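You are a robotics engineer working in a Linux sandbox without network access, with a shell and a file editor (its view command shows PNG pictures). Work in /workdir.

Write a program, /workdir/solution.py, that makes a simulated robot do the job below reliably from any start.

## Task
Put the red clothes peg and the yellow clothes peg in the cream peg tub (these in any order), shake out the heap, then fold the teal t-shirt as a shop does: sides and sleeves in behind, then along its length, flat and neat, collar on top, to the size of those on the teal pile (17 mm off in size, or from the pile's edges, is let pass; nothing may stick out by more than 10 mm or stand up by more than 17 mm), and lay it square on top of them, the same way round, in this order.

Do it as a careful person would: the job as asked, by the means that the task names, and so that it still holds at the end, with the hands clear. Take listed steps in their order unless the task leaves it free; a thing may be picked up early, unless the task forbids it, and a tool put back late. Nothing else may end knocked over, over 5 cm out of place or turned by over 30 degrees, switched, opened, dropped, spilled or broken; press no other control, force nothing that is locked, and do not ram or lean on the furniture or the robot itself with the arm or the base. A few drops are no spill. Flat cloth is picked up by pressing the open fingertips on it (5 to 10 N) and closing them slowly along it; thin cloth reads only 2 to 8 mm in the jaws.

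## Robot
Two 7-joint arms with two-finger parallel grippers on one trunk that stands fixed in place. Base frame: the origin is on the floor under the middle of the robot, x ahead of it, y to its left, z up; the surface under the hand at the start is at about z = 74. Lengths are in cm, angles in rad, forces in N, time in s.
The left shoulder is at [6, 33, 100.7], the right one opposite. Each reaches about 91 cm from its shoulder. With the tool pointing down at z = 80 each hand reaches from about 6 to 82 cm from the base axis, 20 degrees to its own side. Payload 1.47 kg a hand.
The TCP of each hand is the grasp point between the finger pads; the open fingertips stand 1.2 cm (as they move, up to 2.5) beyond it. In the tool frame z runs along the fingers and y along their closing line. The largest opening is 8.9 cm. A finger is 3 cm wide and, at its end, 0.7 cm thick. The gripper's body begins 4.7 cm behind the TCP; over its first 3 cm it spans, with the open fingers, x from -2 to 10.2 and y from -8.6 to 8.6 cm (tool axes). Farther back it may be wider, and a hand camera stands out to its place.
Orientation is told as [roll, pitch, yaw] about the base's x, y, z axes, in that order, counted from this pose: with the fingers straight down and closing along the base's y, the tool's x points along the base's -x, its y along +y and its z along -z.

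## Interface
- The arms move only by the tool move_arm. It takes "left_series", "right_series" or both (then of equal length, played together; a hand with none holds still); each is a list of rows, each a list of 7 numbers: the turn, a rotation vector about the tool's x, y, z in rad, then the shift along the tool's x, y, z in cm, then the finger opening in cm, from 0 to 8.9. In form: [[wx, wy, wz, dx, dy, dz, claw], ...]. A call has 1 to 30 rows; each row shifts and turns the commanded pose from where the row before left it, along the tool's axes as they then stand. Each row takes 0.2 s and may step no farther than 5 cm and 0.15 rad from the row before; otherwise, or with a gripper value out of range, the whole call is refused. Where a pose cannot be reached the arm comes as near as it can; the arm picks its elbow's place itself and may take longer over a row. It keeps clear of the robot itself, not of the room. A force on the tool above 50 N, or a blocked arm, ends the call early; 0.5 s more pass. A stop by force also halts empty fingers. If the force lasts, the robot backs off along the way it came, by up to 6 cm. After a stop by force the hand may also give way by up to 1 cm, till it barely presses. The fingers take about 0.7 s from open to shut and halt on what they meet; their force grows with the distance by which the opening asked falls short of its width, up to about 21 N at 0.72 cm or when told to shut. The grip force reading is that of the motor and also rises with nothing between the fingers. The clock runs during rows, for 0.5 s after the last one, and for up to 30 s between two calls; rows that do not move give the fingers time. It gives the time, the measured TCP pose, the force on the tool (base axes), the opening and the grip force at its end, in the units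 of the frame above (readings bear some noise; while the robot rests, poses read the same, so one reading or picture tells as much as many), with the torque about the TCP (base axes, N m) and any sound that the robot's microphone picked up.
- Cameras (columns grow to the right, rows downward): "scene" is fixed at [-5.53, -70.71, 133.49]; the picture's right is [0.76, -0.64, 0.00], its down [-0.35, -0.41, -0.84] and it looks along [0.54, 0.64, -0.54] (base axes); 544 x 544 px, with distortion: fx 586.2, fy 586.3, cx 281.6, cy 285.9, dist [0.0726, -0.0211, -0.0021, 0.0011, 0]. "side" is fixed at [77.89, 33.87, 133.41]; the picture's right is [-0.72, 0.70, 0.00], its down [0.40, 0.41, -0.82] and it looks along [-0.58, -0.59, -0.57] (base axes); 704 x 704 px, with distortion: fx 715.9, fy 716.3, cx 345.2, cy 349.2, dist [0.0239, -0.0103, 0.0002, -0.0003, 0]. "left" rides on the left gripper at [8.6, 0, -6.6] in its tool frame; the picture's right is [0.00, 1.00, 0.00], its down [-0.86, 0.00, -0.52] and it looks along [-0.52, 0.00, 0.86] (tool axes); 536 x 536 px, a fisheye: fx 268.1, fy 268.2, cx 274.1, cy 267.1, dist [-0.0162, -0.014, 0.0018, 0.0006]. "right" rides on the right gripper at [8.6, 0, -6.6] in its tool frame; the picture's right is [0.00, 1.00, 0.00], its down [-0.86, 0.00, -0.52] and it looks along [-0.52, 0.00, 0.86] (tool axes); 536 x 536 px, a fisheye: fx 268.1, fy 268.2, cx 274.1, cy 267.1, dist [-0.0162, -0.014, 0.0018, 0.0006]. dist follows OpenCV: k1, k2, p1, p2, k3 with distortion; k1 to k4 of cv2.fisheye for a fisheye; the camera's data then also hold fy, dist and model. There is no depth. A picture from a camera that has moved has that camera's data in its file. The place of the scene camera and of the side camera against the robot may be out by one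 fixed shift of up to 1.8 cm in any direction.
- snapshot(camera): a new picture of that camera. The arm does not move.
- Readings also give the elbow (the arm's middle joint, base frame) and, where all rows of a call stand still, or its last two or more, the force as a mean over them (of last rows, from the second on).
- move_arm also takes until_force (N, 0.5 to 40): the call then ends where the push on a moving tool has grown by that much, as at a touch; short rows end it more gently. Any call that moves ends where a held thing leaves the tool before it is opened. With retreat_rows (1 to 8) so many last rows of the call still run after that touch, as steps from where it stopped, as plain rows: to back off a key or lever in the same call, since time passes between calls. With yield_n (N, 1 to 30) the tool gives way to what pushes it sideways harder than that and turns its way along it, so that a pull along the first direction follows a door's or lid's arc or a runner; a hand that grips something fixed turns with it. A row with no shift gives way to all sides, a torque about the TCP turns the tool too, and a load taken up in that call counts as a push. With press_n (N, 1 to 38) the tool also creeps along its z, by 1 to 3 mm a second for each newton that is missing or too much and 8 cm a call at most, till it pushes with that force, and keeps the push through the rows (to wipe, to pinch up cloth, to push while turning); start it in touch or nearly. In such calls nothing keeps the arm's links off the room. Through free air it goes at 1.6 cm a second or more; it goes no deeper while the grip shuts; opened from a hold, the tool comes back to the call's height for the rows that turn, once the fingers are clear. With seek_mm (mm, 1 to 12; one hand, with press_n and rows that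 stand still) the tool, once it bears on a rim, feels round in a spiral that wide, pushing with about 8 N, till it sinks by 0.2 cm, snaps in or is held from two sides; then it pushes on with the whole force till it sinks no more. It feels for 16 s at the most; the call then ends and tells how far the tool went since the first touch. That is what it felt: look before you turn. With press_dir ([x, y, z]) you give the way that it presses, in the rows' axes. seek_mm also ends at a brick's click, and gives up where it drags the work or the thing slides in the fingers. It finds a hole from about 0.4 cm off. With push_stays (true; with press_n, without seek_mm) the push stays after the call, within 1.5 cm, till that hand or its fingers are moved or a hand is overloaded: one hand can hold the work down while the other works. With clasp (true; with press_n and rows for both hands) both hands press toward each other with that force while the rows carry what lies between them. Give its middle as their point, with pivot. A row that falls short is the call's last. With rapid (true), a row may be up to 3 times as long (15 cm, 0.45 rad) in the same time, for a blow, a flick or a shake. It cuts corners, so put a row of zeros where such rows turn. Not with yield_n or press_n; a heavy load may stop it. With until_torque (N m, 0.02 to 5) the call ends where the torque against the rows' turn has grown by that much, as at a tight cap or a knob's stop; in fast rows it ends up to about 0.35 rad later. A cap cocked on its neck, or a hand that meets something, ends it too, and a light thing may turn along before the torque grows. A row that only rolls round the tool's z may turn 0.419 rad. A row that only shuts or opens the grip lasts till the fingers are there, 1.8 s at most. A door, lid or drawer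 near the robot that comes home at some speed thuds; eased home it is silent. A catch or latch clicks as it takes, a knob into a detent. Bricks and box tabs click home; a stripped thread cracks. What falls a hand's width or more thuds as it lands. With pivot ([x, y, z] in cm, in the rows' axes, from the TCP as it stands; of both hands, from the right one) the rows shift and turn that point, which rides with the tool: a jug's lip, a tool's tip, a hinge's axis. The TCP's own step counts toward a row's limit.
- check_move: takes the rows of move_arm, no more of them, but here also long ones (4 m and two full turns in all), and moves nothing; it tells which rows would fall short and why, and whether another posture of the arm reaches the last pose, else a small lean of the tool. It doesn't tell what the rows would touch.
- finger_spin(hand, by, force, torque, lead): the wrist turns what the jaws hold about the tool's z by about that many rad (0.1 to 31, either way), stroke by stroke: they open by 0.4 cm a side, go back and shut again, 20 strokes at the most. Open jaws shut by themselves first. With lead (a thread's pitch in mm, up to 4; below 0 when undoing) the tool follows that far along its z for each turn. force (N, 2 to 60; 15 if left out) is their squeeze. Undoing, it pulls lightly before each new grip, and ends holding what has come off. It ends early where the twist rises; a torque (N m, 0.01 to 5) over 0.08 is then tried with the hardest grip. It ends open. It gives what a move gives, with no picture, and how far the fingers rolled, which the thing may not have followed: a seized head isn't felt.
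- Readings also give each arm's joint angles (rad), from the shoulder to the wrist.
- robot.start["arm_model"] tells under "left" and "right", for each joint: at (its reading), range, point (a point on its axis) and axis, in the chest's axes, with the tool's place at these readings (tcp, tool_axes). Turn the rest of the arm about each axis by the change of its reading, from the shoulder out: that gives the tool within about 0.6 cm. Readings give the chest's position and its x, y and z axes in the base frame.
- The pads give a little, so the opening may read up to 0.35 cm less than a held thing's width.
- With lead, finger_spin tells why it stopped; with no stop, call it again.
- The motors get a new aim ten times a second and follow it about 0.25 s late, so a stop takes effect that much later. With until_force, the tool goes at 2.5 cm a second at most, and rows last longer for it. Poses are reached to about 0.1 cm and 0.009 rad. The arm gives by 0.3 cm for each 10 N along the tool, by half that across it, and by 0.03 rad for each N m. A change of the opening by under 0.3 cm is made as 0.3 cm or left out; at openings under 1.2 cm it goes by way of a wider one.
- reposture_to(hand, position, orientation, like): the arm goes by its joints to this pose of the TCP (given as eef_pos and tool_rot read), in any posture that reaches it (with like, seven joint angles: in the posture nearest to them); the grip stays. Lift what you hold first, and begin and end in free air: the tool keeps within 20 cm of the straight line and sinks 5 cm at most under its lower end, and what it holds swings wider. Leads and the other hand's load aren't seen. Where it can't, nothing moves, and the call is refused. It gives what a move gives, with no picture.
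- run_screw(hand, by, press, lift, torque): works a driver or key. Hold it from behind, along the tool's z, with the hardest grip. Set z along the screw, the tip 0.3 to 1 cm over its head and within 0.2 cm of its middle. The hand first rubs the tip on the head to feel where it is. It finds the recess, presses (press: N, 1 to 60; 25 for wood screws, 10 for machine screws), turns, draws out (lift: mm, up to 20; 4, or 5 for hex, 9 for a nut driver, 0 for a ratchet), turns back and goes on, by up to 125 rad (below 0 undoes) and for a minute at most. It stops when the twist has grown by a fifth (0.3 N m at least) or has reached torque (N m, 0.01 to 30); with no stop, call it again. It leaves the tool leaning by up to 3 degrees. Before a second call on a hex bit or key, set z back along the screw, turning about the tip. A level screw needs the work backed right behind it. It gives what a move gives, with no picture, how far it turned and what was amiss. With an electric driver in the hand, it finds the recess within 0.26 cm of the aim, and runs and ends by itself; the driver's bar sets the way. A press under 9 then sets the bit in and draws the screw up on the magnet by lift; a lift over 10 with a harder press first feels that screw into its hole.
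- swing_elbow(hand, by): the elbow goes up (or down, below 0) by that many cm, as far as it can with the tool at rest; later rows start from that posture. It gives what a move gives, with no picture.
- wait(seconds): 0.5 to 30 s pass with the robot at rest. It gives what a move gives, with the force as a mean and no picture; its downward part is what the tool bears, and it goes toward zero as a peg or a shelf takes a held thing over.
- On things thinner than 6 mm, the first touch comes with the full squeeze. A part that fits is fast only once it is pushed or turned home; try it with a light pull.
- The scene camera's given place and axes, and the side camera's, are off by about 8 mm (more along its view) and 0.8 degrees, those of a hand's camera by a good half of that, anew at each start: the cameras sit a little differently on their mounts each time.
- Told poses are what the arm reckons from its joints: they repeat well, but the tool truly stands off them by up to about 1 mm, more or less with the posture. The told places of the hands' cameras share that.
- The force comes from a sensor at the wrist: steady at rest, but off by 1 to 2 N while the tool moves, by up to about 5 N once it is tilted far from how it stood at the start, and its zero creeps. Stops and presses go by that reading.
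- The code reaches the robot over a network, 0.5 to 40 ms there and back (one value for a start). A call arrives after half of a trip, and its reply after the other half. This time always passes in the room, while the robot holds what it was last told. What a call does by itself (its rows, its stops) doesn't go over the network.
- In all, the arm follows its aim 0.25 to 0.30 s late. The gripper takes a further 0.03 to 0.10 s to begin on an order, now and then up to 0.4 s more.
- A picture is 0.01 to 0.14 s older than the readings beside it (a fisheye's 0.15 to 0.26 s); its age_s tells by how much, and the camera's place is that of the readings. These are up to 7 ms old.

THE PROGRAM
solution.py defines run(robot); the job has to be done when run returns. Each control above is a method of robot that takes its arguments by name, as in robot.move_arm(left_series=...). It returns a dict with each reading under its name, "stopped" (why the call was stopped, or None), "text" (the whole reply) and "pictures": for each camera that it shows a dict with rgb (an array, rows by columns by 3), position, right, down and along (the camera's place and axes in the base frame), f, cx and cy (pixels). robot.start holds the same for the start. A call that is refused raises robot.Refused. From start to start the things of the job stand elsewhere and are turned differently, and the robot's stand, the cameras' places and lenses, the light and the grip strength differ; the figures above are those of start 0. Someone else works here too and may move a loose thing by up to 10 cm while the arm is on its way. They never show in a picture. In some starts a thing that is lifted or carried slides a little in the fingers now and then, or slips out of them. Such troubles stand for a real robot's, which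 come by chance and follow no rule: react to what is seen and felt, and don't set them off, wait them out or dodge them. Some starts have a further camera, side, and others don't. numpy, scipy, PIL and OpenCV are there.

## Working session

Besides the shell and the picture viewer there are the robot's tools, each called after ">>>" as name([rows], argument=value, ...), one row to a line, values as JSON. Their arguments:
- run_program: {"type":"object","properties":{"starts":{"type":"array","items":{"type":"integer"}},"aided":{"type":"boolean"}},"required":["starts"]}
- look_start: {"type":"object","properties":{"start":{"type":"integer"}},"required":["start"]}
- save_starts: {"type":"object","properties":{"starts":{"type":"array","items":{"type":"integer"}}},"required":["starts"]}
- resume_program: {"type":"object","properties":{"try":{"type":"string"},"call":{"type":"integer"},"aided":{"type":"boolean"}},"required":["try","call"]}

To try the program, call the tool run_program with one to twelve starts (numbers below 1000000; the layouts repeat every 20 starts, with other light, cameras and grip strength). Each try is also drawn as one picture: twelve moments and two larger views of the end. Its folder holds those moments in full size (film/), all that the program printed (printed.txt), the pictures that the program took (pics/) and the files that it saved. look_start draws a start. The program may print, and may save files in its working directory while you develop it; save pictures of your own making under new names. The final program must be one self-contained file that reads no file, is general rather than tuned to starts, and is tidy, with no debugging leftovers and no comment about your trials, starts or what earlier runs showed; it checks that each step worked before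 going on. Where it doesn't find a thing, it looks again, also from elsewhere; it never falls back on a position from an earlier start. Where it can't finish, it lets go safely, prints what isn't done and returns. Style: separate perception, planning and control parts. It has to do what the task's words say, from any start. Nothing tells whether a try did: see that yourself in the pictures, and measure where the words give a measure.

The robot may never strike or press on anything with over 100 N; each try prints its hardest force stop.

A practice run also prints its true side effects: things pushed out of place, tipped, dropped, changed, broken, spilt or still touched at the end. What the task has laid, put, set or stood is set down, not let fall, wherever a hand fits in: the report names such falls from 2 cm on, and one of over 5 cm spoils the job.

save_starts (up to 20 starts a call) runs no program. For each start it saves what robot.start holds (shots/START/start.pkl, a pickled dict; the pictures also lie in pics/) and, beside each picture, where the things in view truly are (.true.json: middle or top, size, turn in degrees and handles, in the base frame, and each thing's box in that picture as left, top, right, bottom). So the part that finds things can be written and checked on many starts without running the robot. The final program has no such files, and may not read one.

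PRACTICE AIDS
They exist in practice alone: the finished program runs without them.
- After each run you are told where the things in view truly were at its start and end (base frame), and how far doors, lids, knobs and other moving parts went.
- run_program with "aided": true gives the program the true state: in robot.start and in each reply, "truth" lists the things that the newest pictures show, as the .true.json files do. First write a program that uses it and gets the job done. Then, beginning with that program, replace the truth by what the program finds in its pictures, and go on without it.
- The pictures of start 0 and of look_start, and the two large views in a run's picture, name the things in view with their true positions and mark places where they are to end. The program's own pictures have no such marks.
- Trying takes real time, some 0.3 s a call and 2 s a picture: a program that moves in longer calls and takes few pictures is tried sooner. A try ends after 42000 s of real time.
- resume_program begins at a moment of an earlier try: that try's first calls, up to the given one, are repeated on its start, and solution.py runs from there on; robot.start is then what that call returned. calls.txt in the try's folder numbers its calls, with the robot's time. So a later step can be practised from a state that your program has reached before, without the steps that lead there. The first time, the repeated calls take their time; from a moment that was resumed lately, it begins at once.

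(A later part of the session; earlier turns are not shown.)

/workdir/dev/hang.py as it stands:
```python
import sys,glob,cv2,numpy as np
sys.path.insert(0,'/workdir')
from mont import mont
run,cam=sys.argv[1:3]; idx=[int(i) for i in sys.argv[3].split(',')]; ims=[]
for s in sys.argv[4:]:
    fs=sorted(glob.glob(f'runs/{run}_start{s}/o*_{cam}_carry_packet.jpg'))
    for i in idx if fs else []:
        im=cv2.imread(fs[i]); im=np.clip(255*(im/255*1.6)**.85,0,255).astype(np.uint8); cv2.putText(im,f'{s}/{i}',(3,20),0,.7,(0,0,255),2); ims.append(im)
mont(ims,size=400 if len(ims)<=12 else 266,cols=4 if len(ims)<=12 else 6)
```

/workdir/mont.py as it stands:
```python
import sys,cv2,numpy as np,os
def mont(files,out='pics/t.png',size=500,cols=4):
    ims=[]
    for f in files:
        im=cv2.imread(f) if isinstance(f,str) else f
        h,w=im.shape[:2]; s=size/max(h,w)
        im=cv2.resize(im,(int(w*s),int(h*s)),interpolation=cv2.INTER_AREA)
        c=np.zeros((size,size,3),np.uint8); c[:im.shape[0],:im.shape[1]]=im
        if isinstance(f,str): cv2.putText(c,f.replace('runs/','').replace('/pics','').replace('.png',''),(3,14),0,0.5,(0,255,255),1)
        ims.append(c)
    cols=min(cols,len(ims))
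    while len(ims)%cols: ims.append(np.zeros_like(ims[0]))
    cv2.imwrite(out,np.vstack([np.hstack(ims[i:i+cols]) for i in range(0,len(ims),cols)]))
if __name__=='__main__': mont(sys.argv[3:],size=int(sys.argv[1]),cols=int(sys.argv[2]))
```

View /workdir/pics/t1.png

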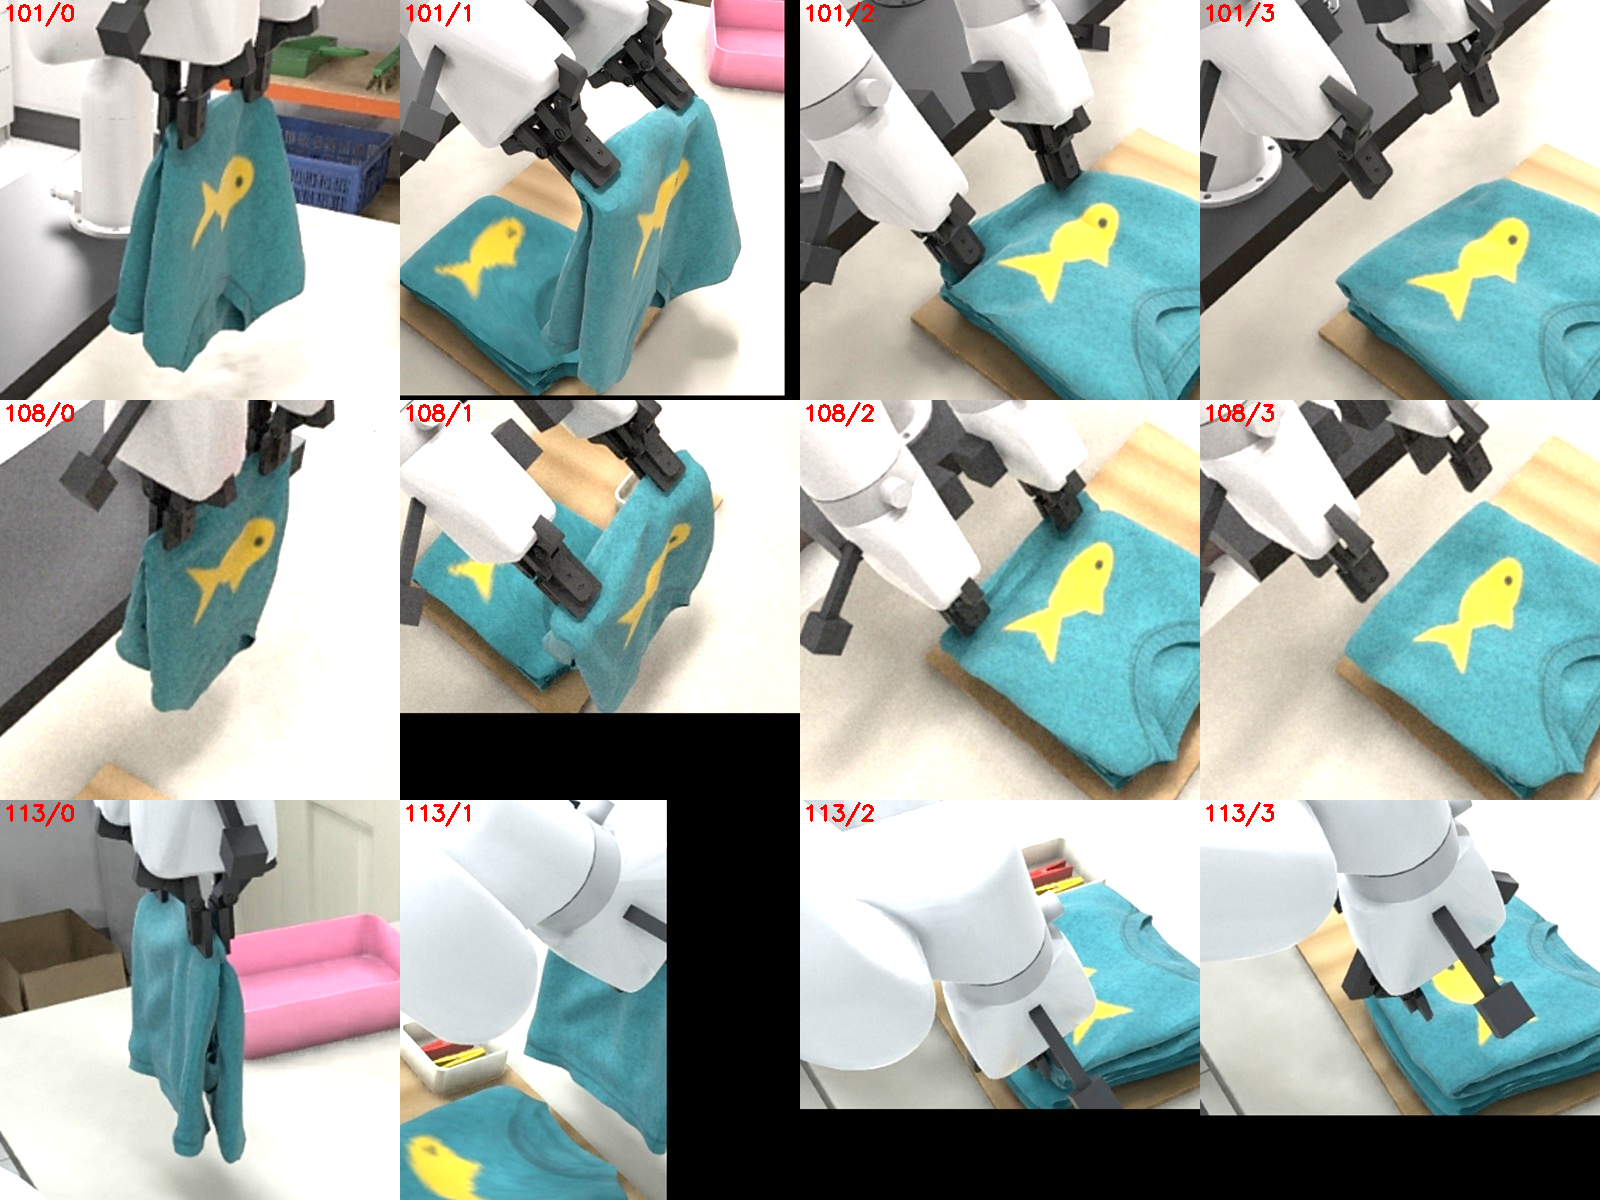

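View /workdir/pics/t.png

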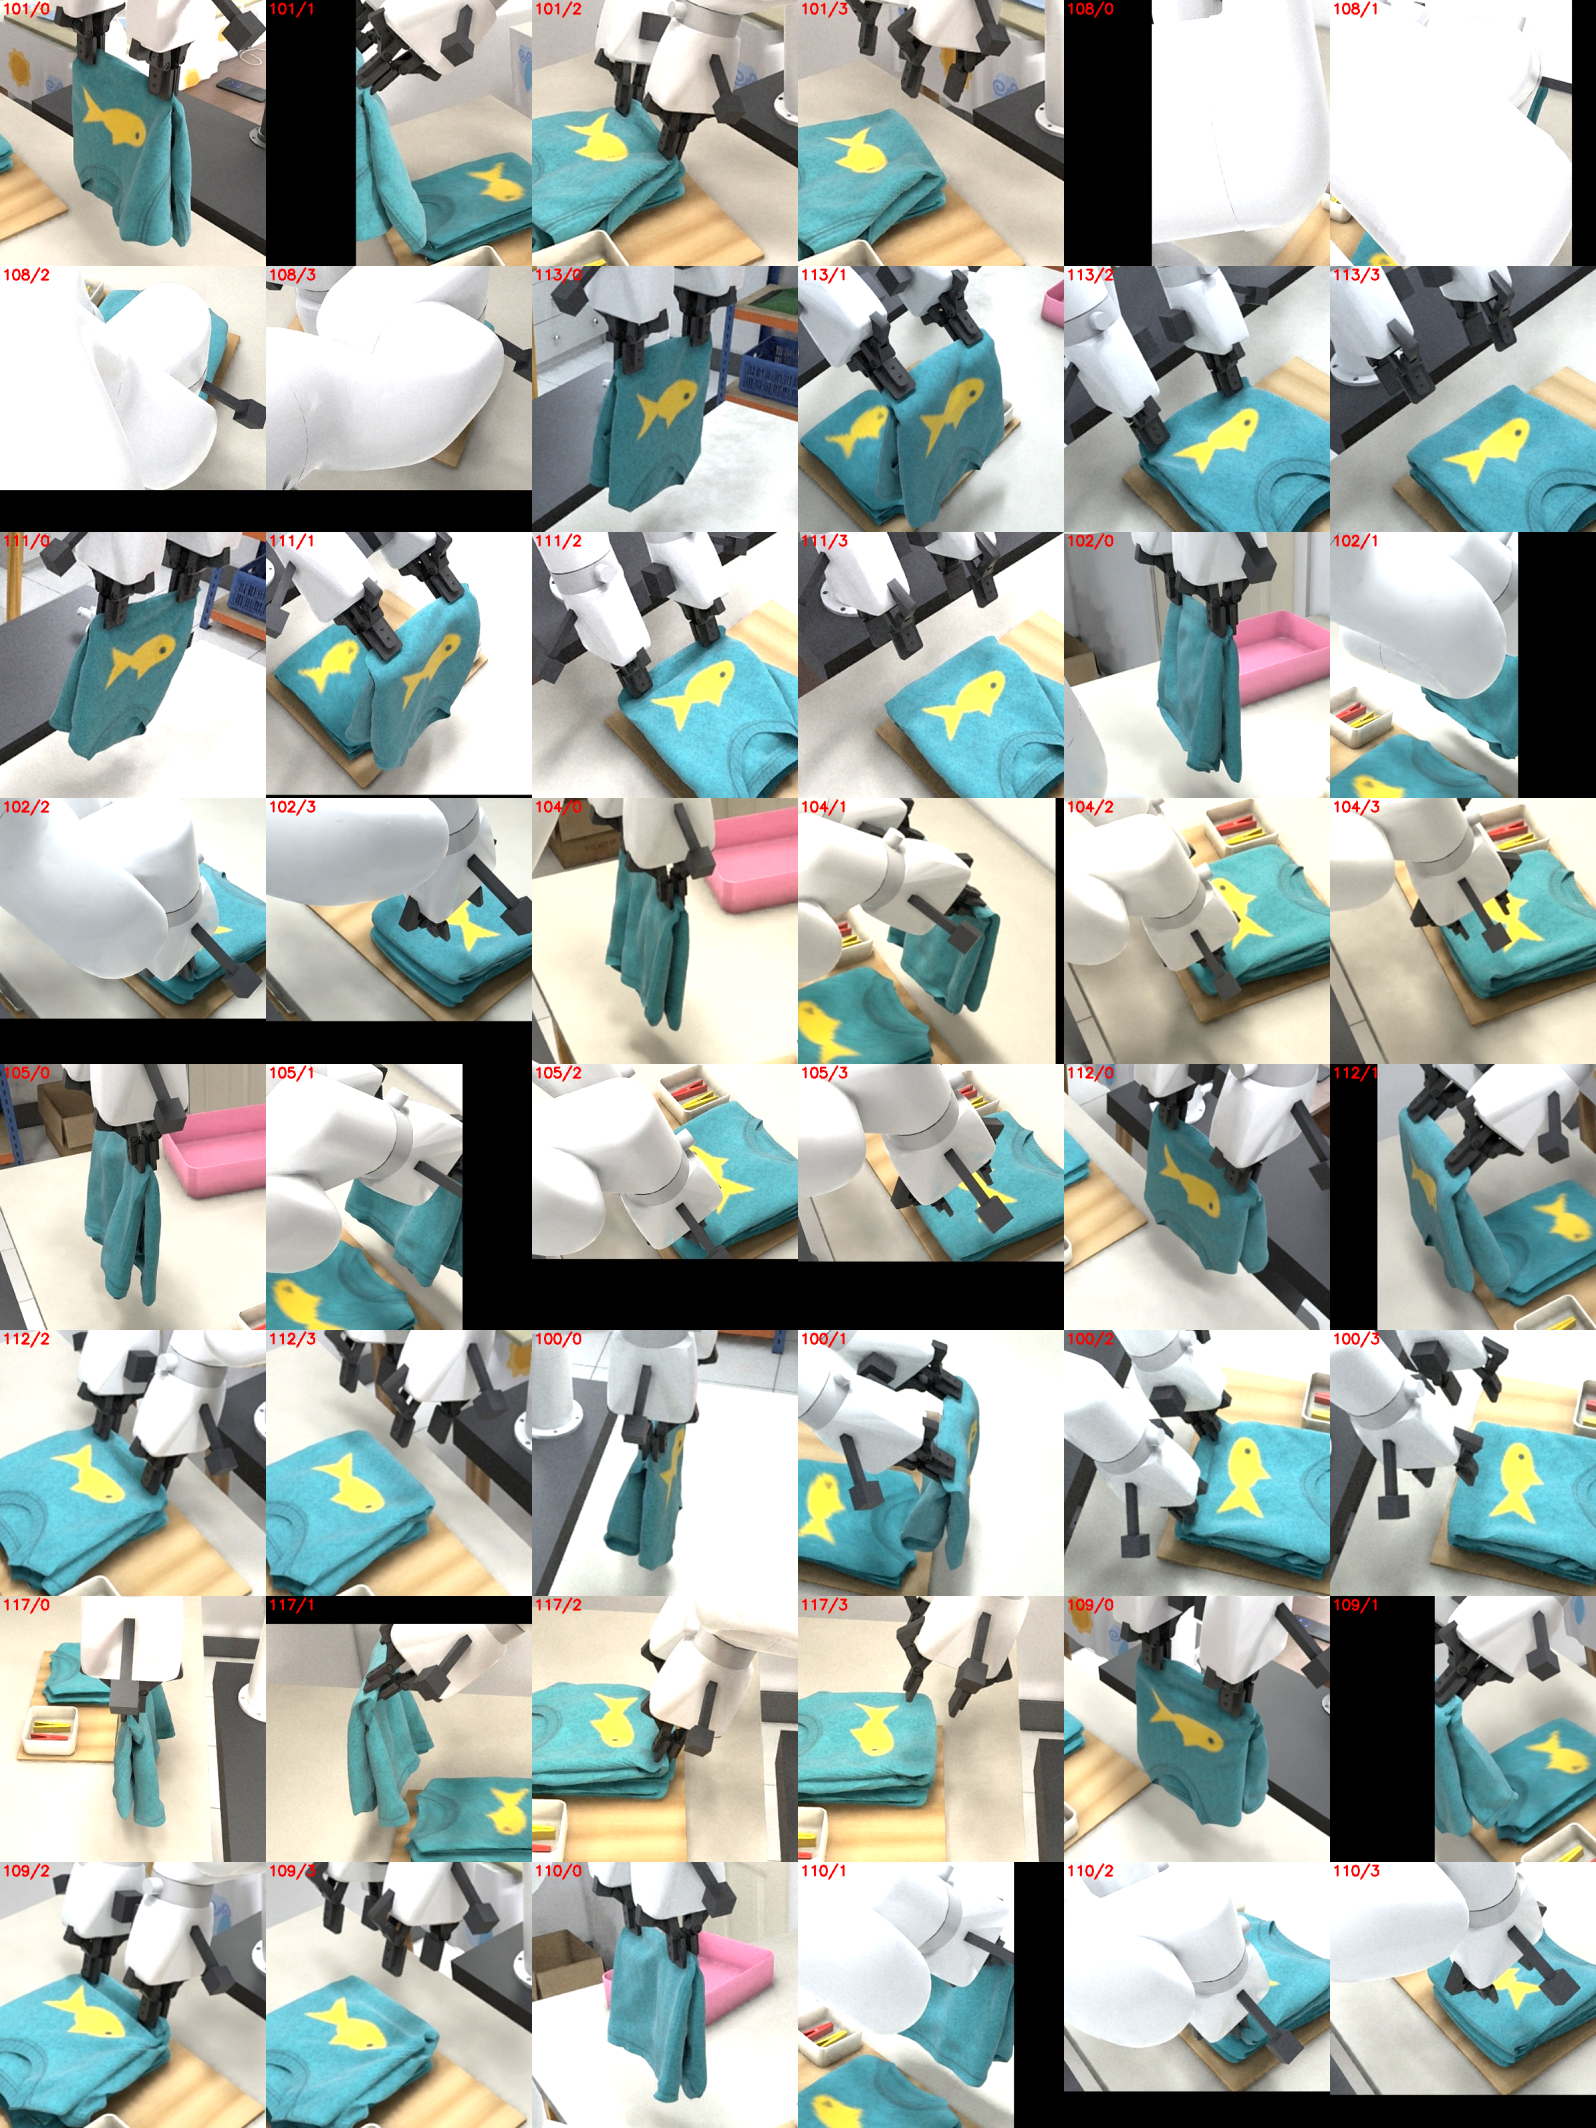

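```bash
cd /workdir
cat dev/dry2.py dev/mock.py mk.sh; for s in 101 108 113 111 102 104 105 112 100 117 109 110; do echo $s $(grep -c . runs/021_start$s/log.txt) $(tail -1 runs/021_start$s/log.txt) $(grep "carry_packet" runs/021_start$s/log.txt | grep press_n | cut -c1-200); done; tail -45 runs/021_start113/log.txt | cut -c1-230; python -c "
import pickle;d=pickle.load(open('shots/0/start.pkl','rb'));m=d['arm_model'];print(m['right'])"
```

```text
def fake(job, kind, place, printed=False):
    half = [(0, 15.9), (26.5, 16), (25.5, 18.5), (32, 22.5), (40.3, 12.5), (43.5, 5.3), (42.3, 2.7)]
    poly = np.array(half + [(42, 0)] + [(v, -u) for v, u in half[::-1]], np.float32)
    s = Silhouette.__new__(Silhouette); v = TopView.__new__(TopView); v.cell = .15; v.corner = np.array([12., -42.])
    x, y = np.meshgrid(np.arange(12, 84, .15), np.arange(-42, 42, .15), indexing='ij'); v.points = np.stack([x, y], -1)
    m = np.zeros(x.shape, np.uint8); cv2.fillPoly(m, [np.round(v.cells(place.world(poly))[:, ::-1]).astype(np.int32)], 1); m = m > 0
    a, c = np.moveaxis(place.local(v.points), -1, 0)
    m &= {'flat': a > -9, 'flap': a < 31, 'short': a < 22, 'f1': c > -9.3, 'f2': abs(c) < 9.3, 'packet': (abs(c) < 9.3) & (a > 21.8), 'rope': abs(c) < 4}[kind]
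    s.view = v; s.outline = v.outline(m); s.points = v.points[m]; s.field = np.clip(v.depth(m) / OUTLINE_PLAY, -1, 1)
    s.printed = v.points[m & (abs(a - 20) < 1.5) & (abs(c - 2.6) < 2) & printed]
    return s
_look = Job.look_at_shirt
SCRIPT = []
def _fake_look(self):
    _look(self); kind, x, dy, a, pr = SCRIPT.pop(0)
    return fake(self, kind, Place(self.workspace.lane.world([x, dy]), a + self.workspace.lane.angle), pr)
Job.look_at_shirt = _fake_look
Arms.holding = lambda s: [h for h in HANDS if s.aim[h].opening == 0]
Proxy.outside = lambda s, t: None
_pp = packet_pinches
packet_pinches = lambda p: {h: q._replace(floor=83) for h, q in _pp(p).items()}
_play = Arms.play
def _dry_play(s, paths, **o):
    if 'press_n' in o and s.aim[LEFT].z > 80: o.pop('press_n')
    return _play(s, paths, **o)
Arms.play = _dry_play
def main(p):
    job = Job(p); job.look_at_board(); job.board_home = job.board
    SCRIPT[:] = [('packet', 68, 0, PI, False)] * 2
    seen = job.look_at_shirt(); shirt = Place(job.workspace.lane.world([68, 0]), job.workspace.lane.angle + PI)
    _ws = job.workspace; job.look_at_shirt = lambda: (_look(job), fake(job, "packet", shirt))[1]
    try: log('result', job.stack(seen, shirt))
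    finally: job.put_board_back()
_pat = pat_poses
pat_poses = lambda p: _pat(p)[:1]
_spy(globals(), 'squared_up', lambda r, *a: r)
_spy(globals(), 'overhang', lambda r, *a: r)
BUDGET = 1200
import os,sys,pickle,numpy as np
from scipy.spatial.transform import Rotation as R
src=open('/workdir/solution.py').read()
class Refused(Exception): pass
class Mock:
    Refused=Refused
    def __init__(s):
        s.start=pickle.load(open('/workdir/shots/0/start.pkl','rb')); s.r={k:v for k,v in s.start.items() if k!='pictures'}; s.r['stopped']=None; s.r['text']=''
        s.pic={h:pickle.load(open(f'/workdir/runs/011_start0/v_t4_right.pkl' if h=='right' else '/workdir/runs/007_start0/v_flat_left.pkl','rb')) for h in ('left','right')}
        s.pic['right']=pickle.load(open('/workdir/runs/008_start1/v_b0_right.pkl','rb'))
    def move_arm(s,**k):
        D=np.diag([-1.,1,-1]); s.r=dict(s.r)
        for h in ('left','right'):
            rows=k.get(h+'_series')
            if rows is None: continue
            assert 1<=len(rows)<=30
            A=R.from_euler('xyz',s.r[h+'_tool_rot']).as_matrix()@D; p=np.array(s.r[h+'_eef_pos'])
            m=3 if k.get('rapid') else 1
            for r in rows:
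                if np.linalg.norm(r[:3])>.15*m or np.linalg.norm(r[3:6])>5*m or not 0<=r[6]<=8.9: raise Refused(str(np.round(r,2)))
                p=p+A@r[3:6]; A=A@R.from_rotvec(r[:3]).as_matrix()
            s.r[h+'_eef_pos']=p.tolist(); s.r[h+'_tool_rot']=R.from_matrix(A@D).as_euler('xyz').tolist(); s.r[h+'_finger_gap']=round(max(r[6],.3),2)
        s.r['time']=round(s.r['time']+.2*len(rows or k['left_series'])+.5,1)
        return s.r
    def reposture_to(s,**k): return s.r
    def check_move(s,**k): return dict(text='ok')
    def snapshot(s,camera): return dict(pictures={camera:s.pic[camera]})
for n in sys.argv[1:]:
    os.makedirs(f'/tmp/mock_start{n}',exist_ok=True); os.chdir(f'/tmp/mock_start{n}')
    g={}; exec(compile(src,'solution.py','exec'),g); g['calibrate_mount']=lambda s:np.zeros(6)
    g['run'](Mock())
#!/bin/bash
# ./mk.sh            -> clean program;  ./mk.sh dev/x.py -> with dev wrapper and extras
if [ $# -eq 0 ]; then cat src/p*.py > solution.py; else cat src/p*.py dev/wrap.py "$@" > solution.py; fi
python -c "import ast;ast.parse(open('solution.py').read())"; wc -l solution.py
101 149 END 6313 #134 t=177.1 rt=272 n=7 carry_packet/carry_packet L[44.5, 4.8, 77.4] F[1.6, -0.6, 5.1] g0.33 e[18, 25, 126] R[44.0, -7.8, 77.3] F[2.3, -0.2, 5.0] g0.77 e[17, -26, 127] press_n=6
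108 158 END 6388 #147 t=188.9 rt=167 n=7 carry_packet/carry_packet L[44.4, 2.5, 77.4] F[2.3, -0.6, 5.6] g0.73 e[20, 25, 126] R[43.6, -10.0, 77.4] F[1.9, 0.1, 4.8] g0.73 e[17, -27, 128] press_n=6
113 164 END 6532 #153 t=201.8 rt=111 n=7 carry_packet/carry_packet L[44.5, 0.7, 77.4] F[2.5, -0.6, 4.7] g0.65 e[22, 26, 125] R[42.7, -11.8, 77.3] F[2.4, -0.1, 4.8] g0.68 e[16, -28, 128] press_n=6
111 159 END 6499 #148 t=195.3 rt=117 n=7 carry_packet/carry_packet L[44.9, 3.2, 77.5] F[2.0, -0.3, 5.7] g0.71 e[17, 22, 126] R[42.9, -9.2, 77.3] F[1.2, -0.3, 4.9] g0.65 e[18, -28, 128] press_n=6
102 150 END 6325 #135 t=177.3 rt=277 n=7 carry_packet/carry_packet L[46.0, 1.8, 77.4] F[2.8, -0.5, 6.6] g0.68 e[19, 23, 125] R[44.3, -10.6, 77.3] F[1.7, -0.2, 5.4] g0.6 e[17, -27, 128] press_n=6
104 152 END 6861 #138 t=181.9 rt=89 n=7 carry_packet/carry_packet L[42.8, 3.1, 77.4] F[1.9, -0.1, 5.1] g0.8 e[19, 26, 126] R[43.0, -9.4, 77.4] F[2.2, 0.7, 5.8] g0.77 e[17, -26, 128] press_n=6
105 149 END 6079 #134 t=175.9 rt=259 n=7 carry_packet/carry_packet L[43.4, 3.1, 77.5] F[2.1, 0.0, 5.8] g0.7 e[19, 26, 126] R[43.4, -9.4, 77.3] F[0.5, -0.2, 6.0] g0.7 e[17, -26, 128] press_n=6
112 160 END 6481 #149 t=198.5 rt=117 n=7 carry_packet/carry_packet L[44.0, 4.6, 77.4] F[2.0, -1.2, 5.1] g0.72 e[18, 25, 127] R[43.6, -8.0, 77.4] F[2.0, 0.2, 5.2] g0.68 e[18, -27, 127] press_n=6
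100 150 END 6211 #135 t=174.6 rt=289 n=7 carry_packet/carry_packet L[44.0, 4.5, 77.4] F[1.8, 0.4, 4.9] g0.76 e[18, 25, 127] R[43.8, -8.0, 77.4] F[1.7, 0.0, 6.2] g0.6 e[17, -26, 127] press_n=6
117 148 END 6177 #133 t=173.2 rt=269 n=7 carry_packet/carry_packet L[42.5, 3.9, 77.4] F[2.3, 0.6, 5.7] g0.71 e[19, 26, 127] R[42.8, -8.7, 77.4] F[2.3, -0.2, 6.2] g0.69 e[16, -26, 128] press_n=6
109 158 END 6420 #147 t=188.7 rt=135 n=7 carry_packet/carry_packet L[43.9, 3.0, 77.5] F[2.6, -0.5, 6.5] g0.71 e[20, 26, 126] R[44.1, -9.4, 77.6] F[2.2, 1.2, 7.2] g0.68 e[17, -27, 128] press_n=6
110 158 END 6497 #147 t=198.6 rt=118 n=7 carry_packet/carry_packet L[43.3, 4.4, 77.5] F[2.1, 1.0, 6.8] g0.8 e[18, 25, 127] R[43.1, -8.1, 77.4] F[2.0, 0.4, 5.3] g0.68 e[17, -26, 128] press_n=6
   > find_board Place(origin=array([ 40.16, -53.52]), angle=np.float64(-0.11585105199166515))
   > find_pile Pile(place=Place(origin=array([ 38.93, -59.89]), angle=-0.09966958559523452), length=np.float64(22.373400441906902), width=np.float64(18.52262086379))
#135 t=180.3 rt=11 n=11 stack/push_board R[37.8, -74.0, 75.5] F[0.4, 0.4, 0.1] g8.72 e[24, -43, 123]  
#136 t=184.2 rt=25 n=17 stack/push_board R[42.7, -51.1, 75.4] F[-0.6, -3.4, 1.2] g8.72 e[19, -34, 127]  
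#137 t=185.5 rt=18 n=3 stack/push_board R[42.4, -53.0, 91.4] F[0.3, -0.1, -0.1] g8.72 e[6, -37, 130]  
#138 t=187.9 rt=5 n=9 look_at_pile/look_at_board L[42.0, 18.0, 112.0] F[0.5, -0.1, 0.0] g8.72 e[2, 32, 130] R[37.6, -53.3, 105.4] F[0.4, -0.2, 0.2] g8.72 e[-4, -42, 127]  
#139 snap right look_at_pile/look_at_board {'own_corners': [[25.1, -1.9, 74.6], [26.8, -5.4, 74.6], [36.0, -13.2, 75.4], [34.8, -7.2, 75.1]], 'neck': [26.3, -3.9, 74.2], 'lies_open': 0.27, 'top_z': 78.0}
   > find_board Place(origin=array([ 44.81, -32.79]), angle=np.float64(-0.12705804003665613))
   > find_pile Pile(place=Place(origin=array([ 43.44, -38.95]), angle=-0.11809190002231637), length=np.float64(22.00246189498161), width=np.float64(18.629513424086667))
#141 t=190.8 rt=8 n=9 trace_pile/trace_pile R[32.4, -38.4, 101.3] F[0.1, -0.4, 0.0] g8.72 e[-10, -34, 126]  
#142 snap right trace_pile/trace_pile {'own_corners': [[25.1, -1.9, 74.6], [26.8, -5.4, 74.6], [36.0, -13.2, 75.4], [34.8, -7.2, 75.1]], 'neck': [26.3, -3.9, 74.2], 'lies_open': 0.27, 'top_z': 78.0}
#144 t=193.8 rt=8 n=8 trace_pile/trace_pile R[46.9, -30.1, 101.3] F[0.3, 0.2, -0.4] g8.72 e[5, -36, 130]  
#145 snap right trace_pile/trace_pile {'own_corners': [[25.1, -1.9, 74.6], [26.8, -5.4, 74.6], [36.0, -13.2, 75.4], [34.8, -7.2, 75.1]], 'neck': [26.3, -3.9, 74.2], 'lies_open': 0.27, 'top_z': 78.0}
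   > squared_up Pile(place=Place(origin=array([ 43.73, -39.11]), angle=np.float64(-0.11158573063201238)), length=np.float64(22.381497375533293), width=np.float64(17.98407914202167))
#147 t=195.8 rt=4 n=3 stack/look_at_shirt L[45.0, 6.9, 111.9] F[0.5, 0.1, 0.0] g8.72 e[10, 30, 130] R[45.0, -19.1, 112.0] F[0.4, -0.5, 0.0] g8.72 e[6, -34, 130]  
#148 t=197.1 rt=4 reposture left [0.131, -0.014, 0.456, 1.618, 0.003, 1.539, 0.583] -> [0.131, -0.014, 0.456, 1.618, 0.003, 1.539, 0.583] [10.0, 30.1, 130.12] [-0.01 -0.01  0.  ]
#149 snap left stack/look_at_shirt 
#150 snap right stack/look_at_shirt {'own_corners': [[25.1, -1.9, 74.6], [26.8, -5.4, 74.6], [36.0, -13.2, 75.4], [34.8, -7.2, 75.1]], 'neck': [26.3, -3.9, 74.2], 'lies_open': 0.27, 'top_z': 78.0}
   > packet_frame (Place(origin=array([45.97, -5.98]), angle=2.9980612448293953), 'len', array([-0.2 , 20.61]), array([ 0.5 , 21.78]), 'w', array([-8.75,  8.95]), array([-8.9 ,  9.11]))
#152 t=199.8 rt=30 n=10 carry_packet/carry_packet L[46.6, 0.4, 77.4] F[0.1, -0.4, 2.0] g5.03 e[23, 26, 124] R[44.8, -12.3, 77.5] F[0.5, 0.3, 1.1] g5.03 e[17, -28, 128]  
#153 t=201.8 rt=111 n=7 carry_packet/carry_packet L[44.5, 0.7, 77.4] F[2.5, -0.6, 4.7] g0.65 e[22, 26, 125] R[42.7, -11.8, 77.3] F[2.4, -0.1, 4.8] g0.68 e[16, -28, 128] press_n=6  
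#154 t=204.1 rt=133 n=9 carry_packet/carry_packet L[34.4, 2.1, 105.4] F[0.6, -0.1, -0.1] g0.59 e[3, 31, 130] R[32.5, -10.5, 105.4] F[0.4, 0.0, -0.6] g0.65 e[-2, -36, 129]  
#157 t=208.2 rt=166 n=17 carry_packet/carry_packet L[54.6, -33.7, 103.2] F[0.7, -0.5, -0.3] g0.48 e[20, 10, 113] R[53.2, -46.6, 103.4] F[0.5, 0.7, -0.5] g0.59 e[0, -38, 129]  
#160 t=211.9 rt=164 n=15 carry_packet/carry_packet L[34.5, -31.6, 82.8] F[1.5, -0.4, 1.6] g0.44 e[16, 9, 116] R[33.1, -44.6, 82.7] F[2.4, 0.0, 2.2] g0.59 e[-9, -38, 126]  
#163 t=214.7 rt=52 n=6 carry_packet/carry_packet L[33.8, -31.6, 92.3] F[0.7, 0.1, 0.2] g4.96 e[14, 11, 118] R[32.2, -44.4, 92.3] F[0.3, -0.1, -0.2] g5.0 e[-17, -36, 119]  
#166 t=218.1 rt=9 n=10 carry_packet/look_at_board L[42.2, 18.0, 111.9] F[0.6, 0.1, 0.2] g8.87 e[4, 35, 130] R[42.2, -32.8, 105.3] F[0.2, -0.2, 0.0] g8.87 e[1, -43, 128]  
#167 snap right carry_packet/look_at_board {'own_corners': [[54.0, -33.4, 79.5], [52.0, -44.7, 79.7], [44.3, -47.9, 80.0], [48.3, -40.2, 80.3]], 'neck': [54.3, -40.3, 79.1], 'lies_open': 0.29, 'top_z': 82.2}
   > find_board Place(origin=array([ 44.8 , -32.79]), angle=np.float64(-0.12318541861168585))
#169 t=219.6 rt=4 n=3 stack L[41.9, 18.0, 112.0] F[0.8, 0.1, 0.3] g8.87 e[3, 35, 130]  
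#170 t=221.9 rt=6 n=9 trace_pile/trace_pile R[32.6, -38.2, 101.4] F[0.4, -0.1, 0.1] g8.87 e[-10, -39, 125]  
#171 snap right trace_pile/trace_pile {'own_corners': [[54.0, -33.4, 79.5], [52.0, -44.7, 79.7], [44.3, -47.9, 80.0], [48.3, -40.2, 80.3]], 'neck': [54.3, -40.3, 79.1], 'lies_open': 0.29, 'top_z': 82.2}
#173 t=224.2 rt=6 n=8 trace_pile/trace_pile R[47.3, -30.5, 101.5] F[0.2, 0.0, 0.2] g8.87 e[6, -38, 130]  
#174 snap right trace_pile/trace_pile {'own_corners': [[54.0, -33.4, 79.5], [52.0, -44.7, 79.7], [44.3, -47.9, 80.0], [48.3, -40.2, 80.3]], 'neck': [54.3, -40.3, 79.1], 'lies_open': 0.29, 'top_z': 82.2}
   > overhang 2.4114409956433907
#176 t=227.1 rt=8 n=10 put_board_back/push_board R[47.3, -12.5, 75.3] F[0.5, -0.1, 0.1] g8.87 e[17, -21, 126]  
#177 t=231.0 rt=65 n=17 put_board_back/push_board R[42.4, -34.9, 75.6] F[1.5, 3.5, 1.0] g8.87 e[15, -30, 129]  
#178 t=232.4 rt=11 n=3 put_board_back/push_board R[42.6, -33.0, 91.4] F[0.1, 0.0, 0.3] g8.87 e[3, -40, 129]  
#179 t=234.3 rt=5 n=7 put_board_back/look_at_board L[41.9, 18.0, 112.0] F[0.8, 0.0, 0.2] g8.87 e[3, 35, 130] R[42.2, -32.8, 105.4] F[0.0, -0.5, 0.2] g8.87 e[0, -38, 129]  
#180 snap right put_board_back/look_at_board {'own_corners': [[49.2, -53.9, 79.5], [47.1, -65.3, 79.7], [39.3, -68.5, 80.0], [43.4, -60.7, 80.3]], 'neck': [49.4, -60.9, 79.1], 'lies_open': 0.29, 'top_z': 82.2}
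   > find_board Place(origin=array([ 39.78, -53.06]), angle=np.float64(-0.13321632434409342))
#181 t=236.8 rt=6 n=4 put_pegs_away/put_peg_away L[42.1, 18.0, 111.9] F[0.6, -0.1, 0.3] g8.87 e[4, 35, 130] R[37.3, -53.0, 105.4] F[0.1, -0.1, 0.1] g8.87 e[-3, -39, 128]  
#182 snap right put_pegs_away/put_peg_away 
#183 t=239.8 rt=7 n=3 put_pegs_away/put_peg_away L[42.0, 18.1, 111.9] F[0.8, 0.1, 0.2] g8.87 e[3, 35, 130] R[37.3, -53.1, 105.4] F[0.2, -0.2, 0.3] g8.87 e[-3, -39, 128]  
#184 snap right put_pegs_away/put_peg_away 
END 6532
{'at': [-1.31301, -0.46059, 0.73007, 2.14833, 0.3084, 1.35752, 2.43631], 'range': [[-3.05433, 3.05433], [-2.02458, 2.05949], [-3.05433, 3.05433], [-0.05236, 3.15905], [-3.05433, 3.05433], [-1.65806, 3.10669], [-3.05433, 3.05433]], 'point': [[6.0, -33.0, 0.0], [6.0, -33.0, 0.0], [2.68, -20.41, 26.25], [6.96, -22.9, 27.99], [35.18, -43.8, 27.96], [35.18, -43.8, 27.96], [40.97, -48.73, 18.26]], 'axis': [[0.0, 0.0, 1.0], [0.967, 0.2549, 0.0], [-0.1133, 0.4298, 0.8958], [0.5683, 0.7676, -0.2964], [0.7446, -0.633, -0.2116], [0.6477, 0.7619, 0.0002], [0.0001, 0.0002, -1.0]], 'slides': [False, False, False, False, False, False, False], 'tcp': [40.97, -48.72, 3.28], 'tool_axes': [[-1.0, -0.0006, -0.0001], [-0.0006, 1.0, 0.0002], [0.0001, 0.0002, -1.0]]}
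```

```bash
cd /workdir && python dev/hang.py 021 scene 0,3 111 112 117 104 110 109; for s in 111 112 117; do grep -n "length_fold\|packet_frame\|squared_up\|overhang" runs/021_start$s/log.txt | cut -c1-220; grep -B3 -A3 "stack/push_board" runs/021_start$s/log.txt | head -4 | cut -c1-150; done; ls runs/021_start117 | head -20; cat dev/ed.py; cat dev/fin.py
```

```text
104:   > length_fold (0, [array([-9.65,  8.62]), array([-10.3 ,   8.77]), array([-10.05,   8.47]), array([-11.05,   8.23])])
128:   > squared_up Pile(place=Place(origin=array([ 43.87, -36.76]), angle=np.float64(0.022713927294080002)), length=np.float64(22.06696189580675), width=np.float64(17.839694656488554))
133:   > packet_frame (Place(origin=array([46.28, -3.35]), angle=2.994041948956877), 'len', array([-0.18, 20.8 ]), array([ 0.51, 21.03]), 'w', array([-9.39,  9.68]), array([-9.56,  9.8 ]))
148:   > overhang 2.0908593679272283
#128 snap right look_at_pile/look_at_board {'own_corners': [[26.2, 2.5, 75.5], [25.3, -4.7, 74.4], [36.1, -7.9, 75.1], [36.1, -1.9, 75.0]], 'neck': [2
   > find_board Place(origin=array([ 40.27, -52.59]), angle=np.float64(0.011805495737693265))
   > find_pile Pile(place=Place(origin=array([ 39.88, -59.07]), angle=0.029402068232634592), length=np.float64(22.062514147592694), width=np.float64(1
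#130 t=174.9 rt=10 n=10 stack/push_board R[40.4, -73.1, 75.4] F[0.1, -0.2, 0.4] g8.77 e[27, -39, 121]  
105:   > length_fold (0, [array([-9.81,  9.55]), array([-9.83,  9.13]), array([-9.77,  8.55]), array([-9.7 ,  8.16])])
129:   > squared_up Pile(place=Place(origin=array([ 44.12, -35.32]), angle=np.float64(-0.008372353916691276)), length=np.float64(22.4305589210552), width=np.float64(18.08666666666666))
134:   > packet_frame (Place(origin=array([46.15, -1.75]), angle=-3.171895323855701), 'len', array([-0.21, 20.66]), array([ 0.4 , 21.57]), 'w', array([-9.14,  9.48]), array([-8.99,  9.22]))
149:   > overhang 1.8998203757550751
#129 snap right look_at_pile/look_at_board {'own_corners': [[25.4, 2.8, 76.0], [26.4, -6.4, 75.9], [36.9, -3.6, 77.2], [36.7, -5.6, 75.2]], 'neck': [2
   > find_board Place(origin=array([ 46.79, -52.08]), angle=np.float64(-0.008839748283546944))
   > find_pile Pile(place=Place(origin=array([ 46.25, -58.6 ]), angle=0.0), length=np.float64(22.199996948242188), width=np.float64(18.300003051757812
#131 t=177.4 rt=10 n=10 stack/push_board R[46.6, -72.6, 75.5] F[0.0, -0.3, 0.3] g8.72 e[27, -42, 120]  
94:   > length_fold (0, [array([-9.07,  8.48]), array([-9.51,  8.57]), array([-9.39,  8.33]), array([-9.47,  8.21])])
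118:   > squared_up Pile(place=Place(origin=array([ 43.07, -35.92]), angle=np.float64(0.08665403805196835)), length=np.float64(22.42576314965337), width=np.float64(17.97363162313036))
122:   > packet_frame (Place(origin=array([45.09, -2.35]), angle=-3.1253536820781482), 'len', array([ 0.02, 20.58]), array([ 0.44, 21.46]), 'w', array([-9.02,  9.  ]), array([-9.  ,  8.98]))
137:   > overhang 1.5728279275410166
#114 snap right look_at_pile/look_at_board {'own_corners': [[23.5, 0.8, 74.3], [25.3, -5.7, 74.5], [34.0, -7.5, 75.7], [36.0, -5.1, 74.6]], 'neck': [2
   > find_board Place(origin=array([ 40.28, -53.68]), angle=np.float64(0.0699502941546552))
   > find_pile Pile(place=Place(origin=array([ 40.22, -60.34]), angle=0.09065969477250836), length=np.float64(22.43475728221352), width=np.float64(18.
#116 t=153.5 rt=10 n=10 stack/push_board R[41.6, -74.2, 75.6] F[0.1, 0.1, -0.5] g8.72 e[26, -42, 121]  
calls.txt
film
film.png
log.txt
o051_look.jpg
o055_take_up.jpg
o057_shake_out.jpg
o059_shake_out.jpg
o061_shake_out.jpg
o063_shake_out.jpg
o068_look.jpg
o072_take_up.jpg
o074_lay_down.jpg
o076_lay_down.jpg
o080_look.jpg
o084_fold_over.jpg
o086_fold_over.jpg
o091_look.jpg
o095_fold_over.jpg
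o097_fold_over.jpg
def edit(f,*pairs):
    s=open(f).read()
    for p in pairs:
        if len(p)==2:
            assert s.count(p[0])==1,(f,p[0],s.count(p[0])); s=s.replace(*p)
        else:
            a=s.index(p[0]); b=s.index(p[1],a) if p[1] else len(s); s=s[:a]+p[2]+s[b:]
    open(f,'w').write(s)
"""fin.py run tag starts... : stack in the pile frame; tag = name in 'where' of the picture (last one is used)"""
exec(open('/workdir/dev/tvs.py').read().split("if __name__")[0])
run,tag=sys.argv[1:3]; ims=[]
for s in sys.argv[3:]:
    d=f'runs/{run}_start{s}'
    fs=[f for f in sorted(glob.glob(d+'/v*_right.pkl')) if tag in pk(f)['where']]
    if not fs: continue
    P,p=pic(fs[-1]); T=p.get('truth') or []
    pile=[t for t in T if 'folded' in t['name'] and t['centre'][2]>77.3]
    if pile: c=np.array(pile[0]['centre'][:2]); a=np.radians(pile[0]['yaw']+90)
    else: c,a=pk(sorted(glob.glob(d+'/p*.pk'))[-1])['pile'][0]
    fr=Place(c,a); res=.06
    u,v=np.meshgrid(np.arange(15,-15,-res),np.arange(15,-15,-res),indexing='ij'); w=fr.world(np.stack([u,v],-1))
    im=cv2.remap(P.rgb,P.pixels(np.dstack([w,np.full_like(u,80.3)])).astype(np.float32),None,cv2.INTER_CUBIC)[...,::-1].copy()
    im=enh(im,130/np.median(P.rgb[P.usable()>0].max(-1)))
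    q=lambda x,y:(int((15-y)/res),int((15-x)/res))
    cv2.rectangle(im,q(11.45,9.45),q(-11.45,-9.45),(0,0,255),1)
    cv2.putText(im,f'{run}_{s}',(3,22),0,.8,(0,0,0),2); ims.append(im)
    for t in T:
        if t['name']=='teal t-shirt': print(s,'corners',fr.local(np.array(t['corners'])[:,:2]).round(1).tolist(),'top',t['top_z'],'neck',fr.local(t['neck'][:2]).round(1),'hem',fr.local(np.array(t['own_corners'])[:2,:2]).round(1).tolist())
mont(ims,size=400,cols=4 if len(ims)>6 else 3)
```

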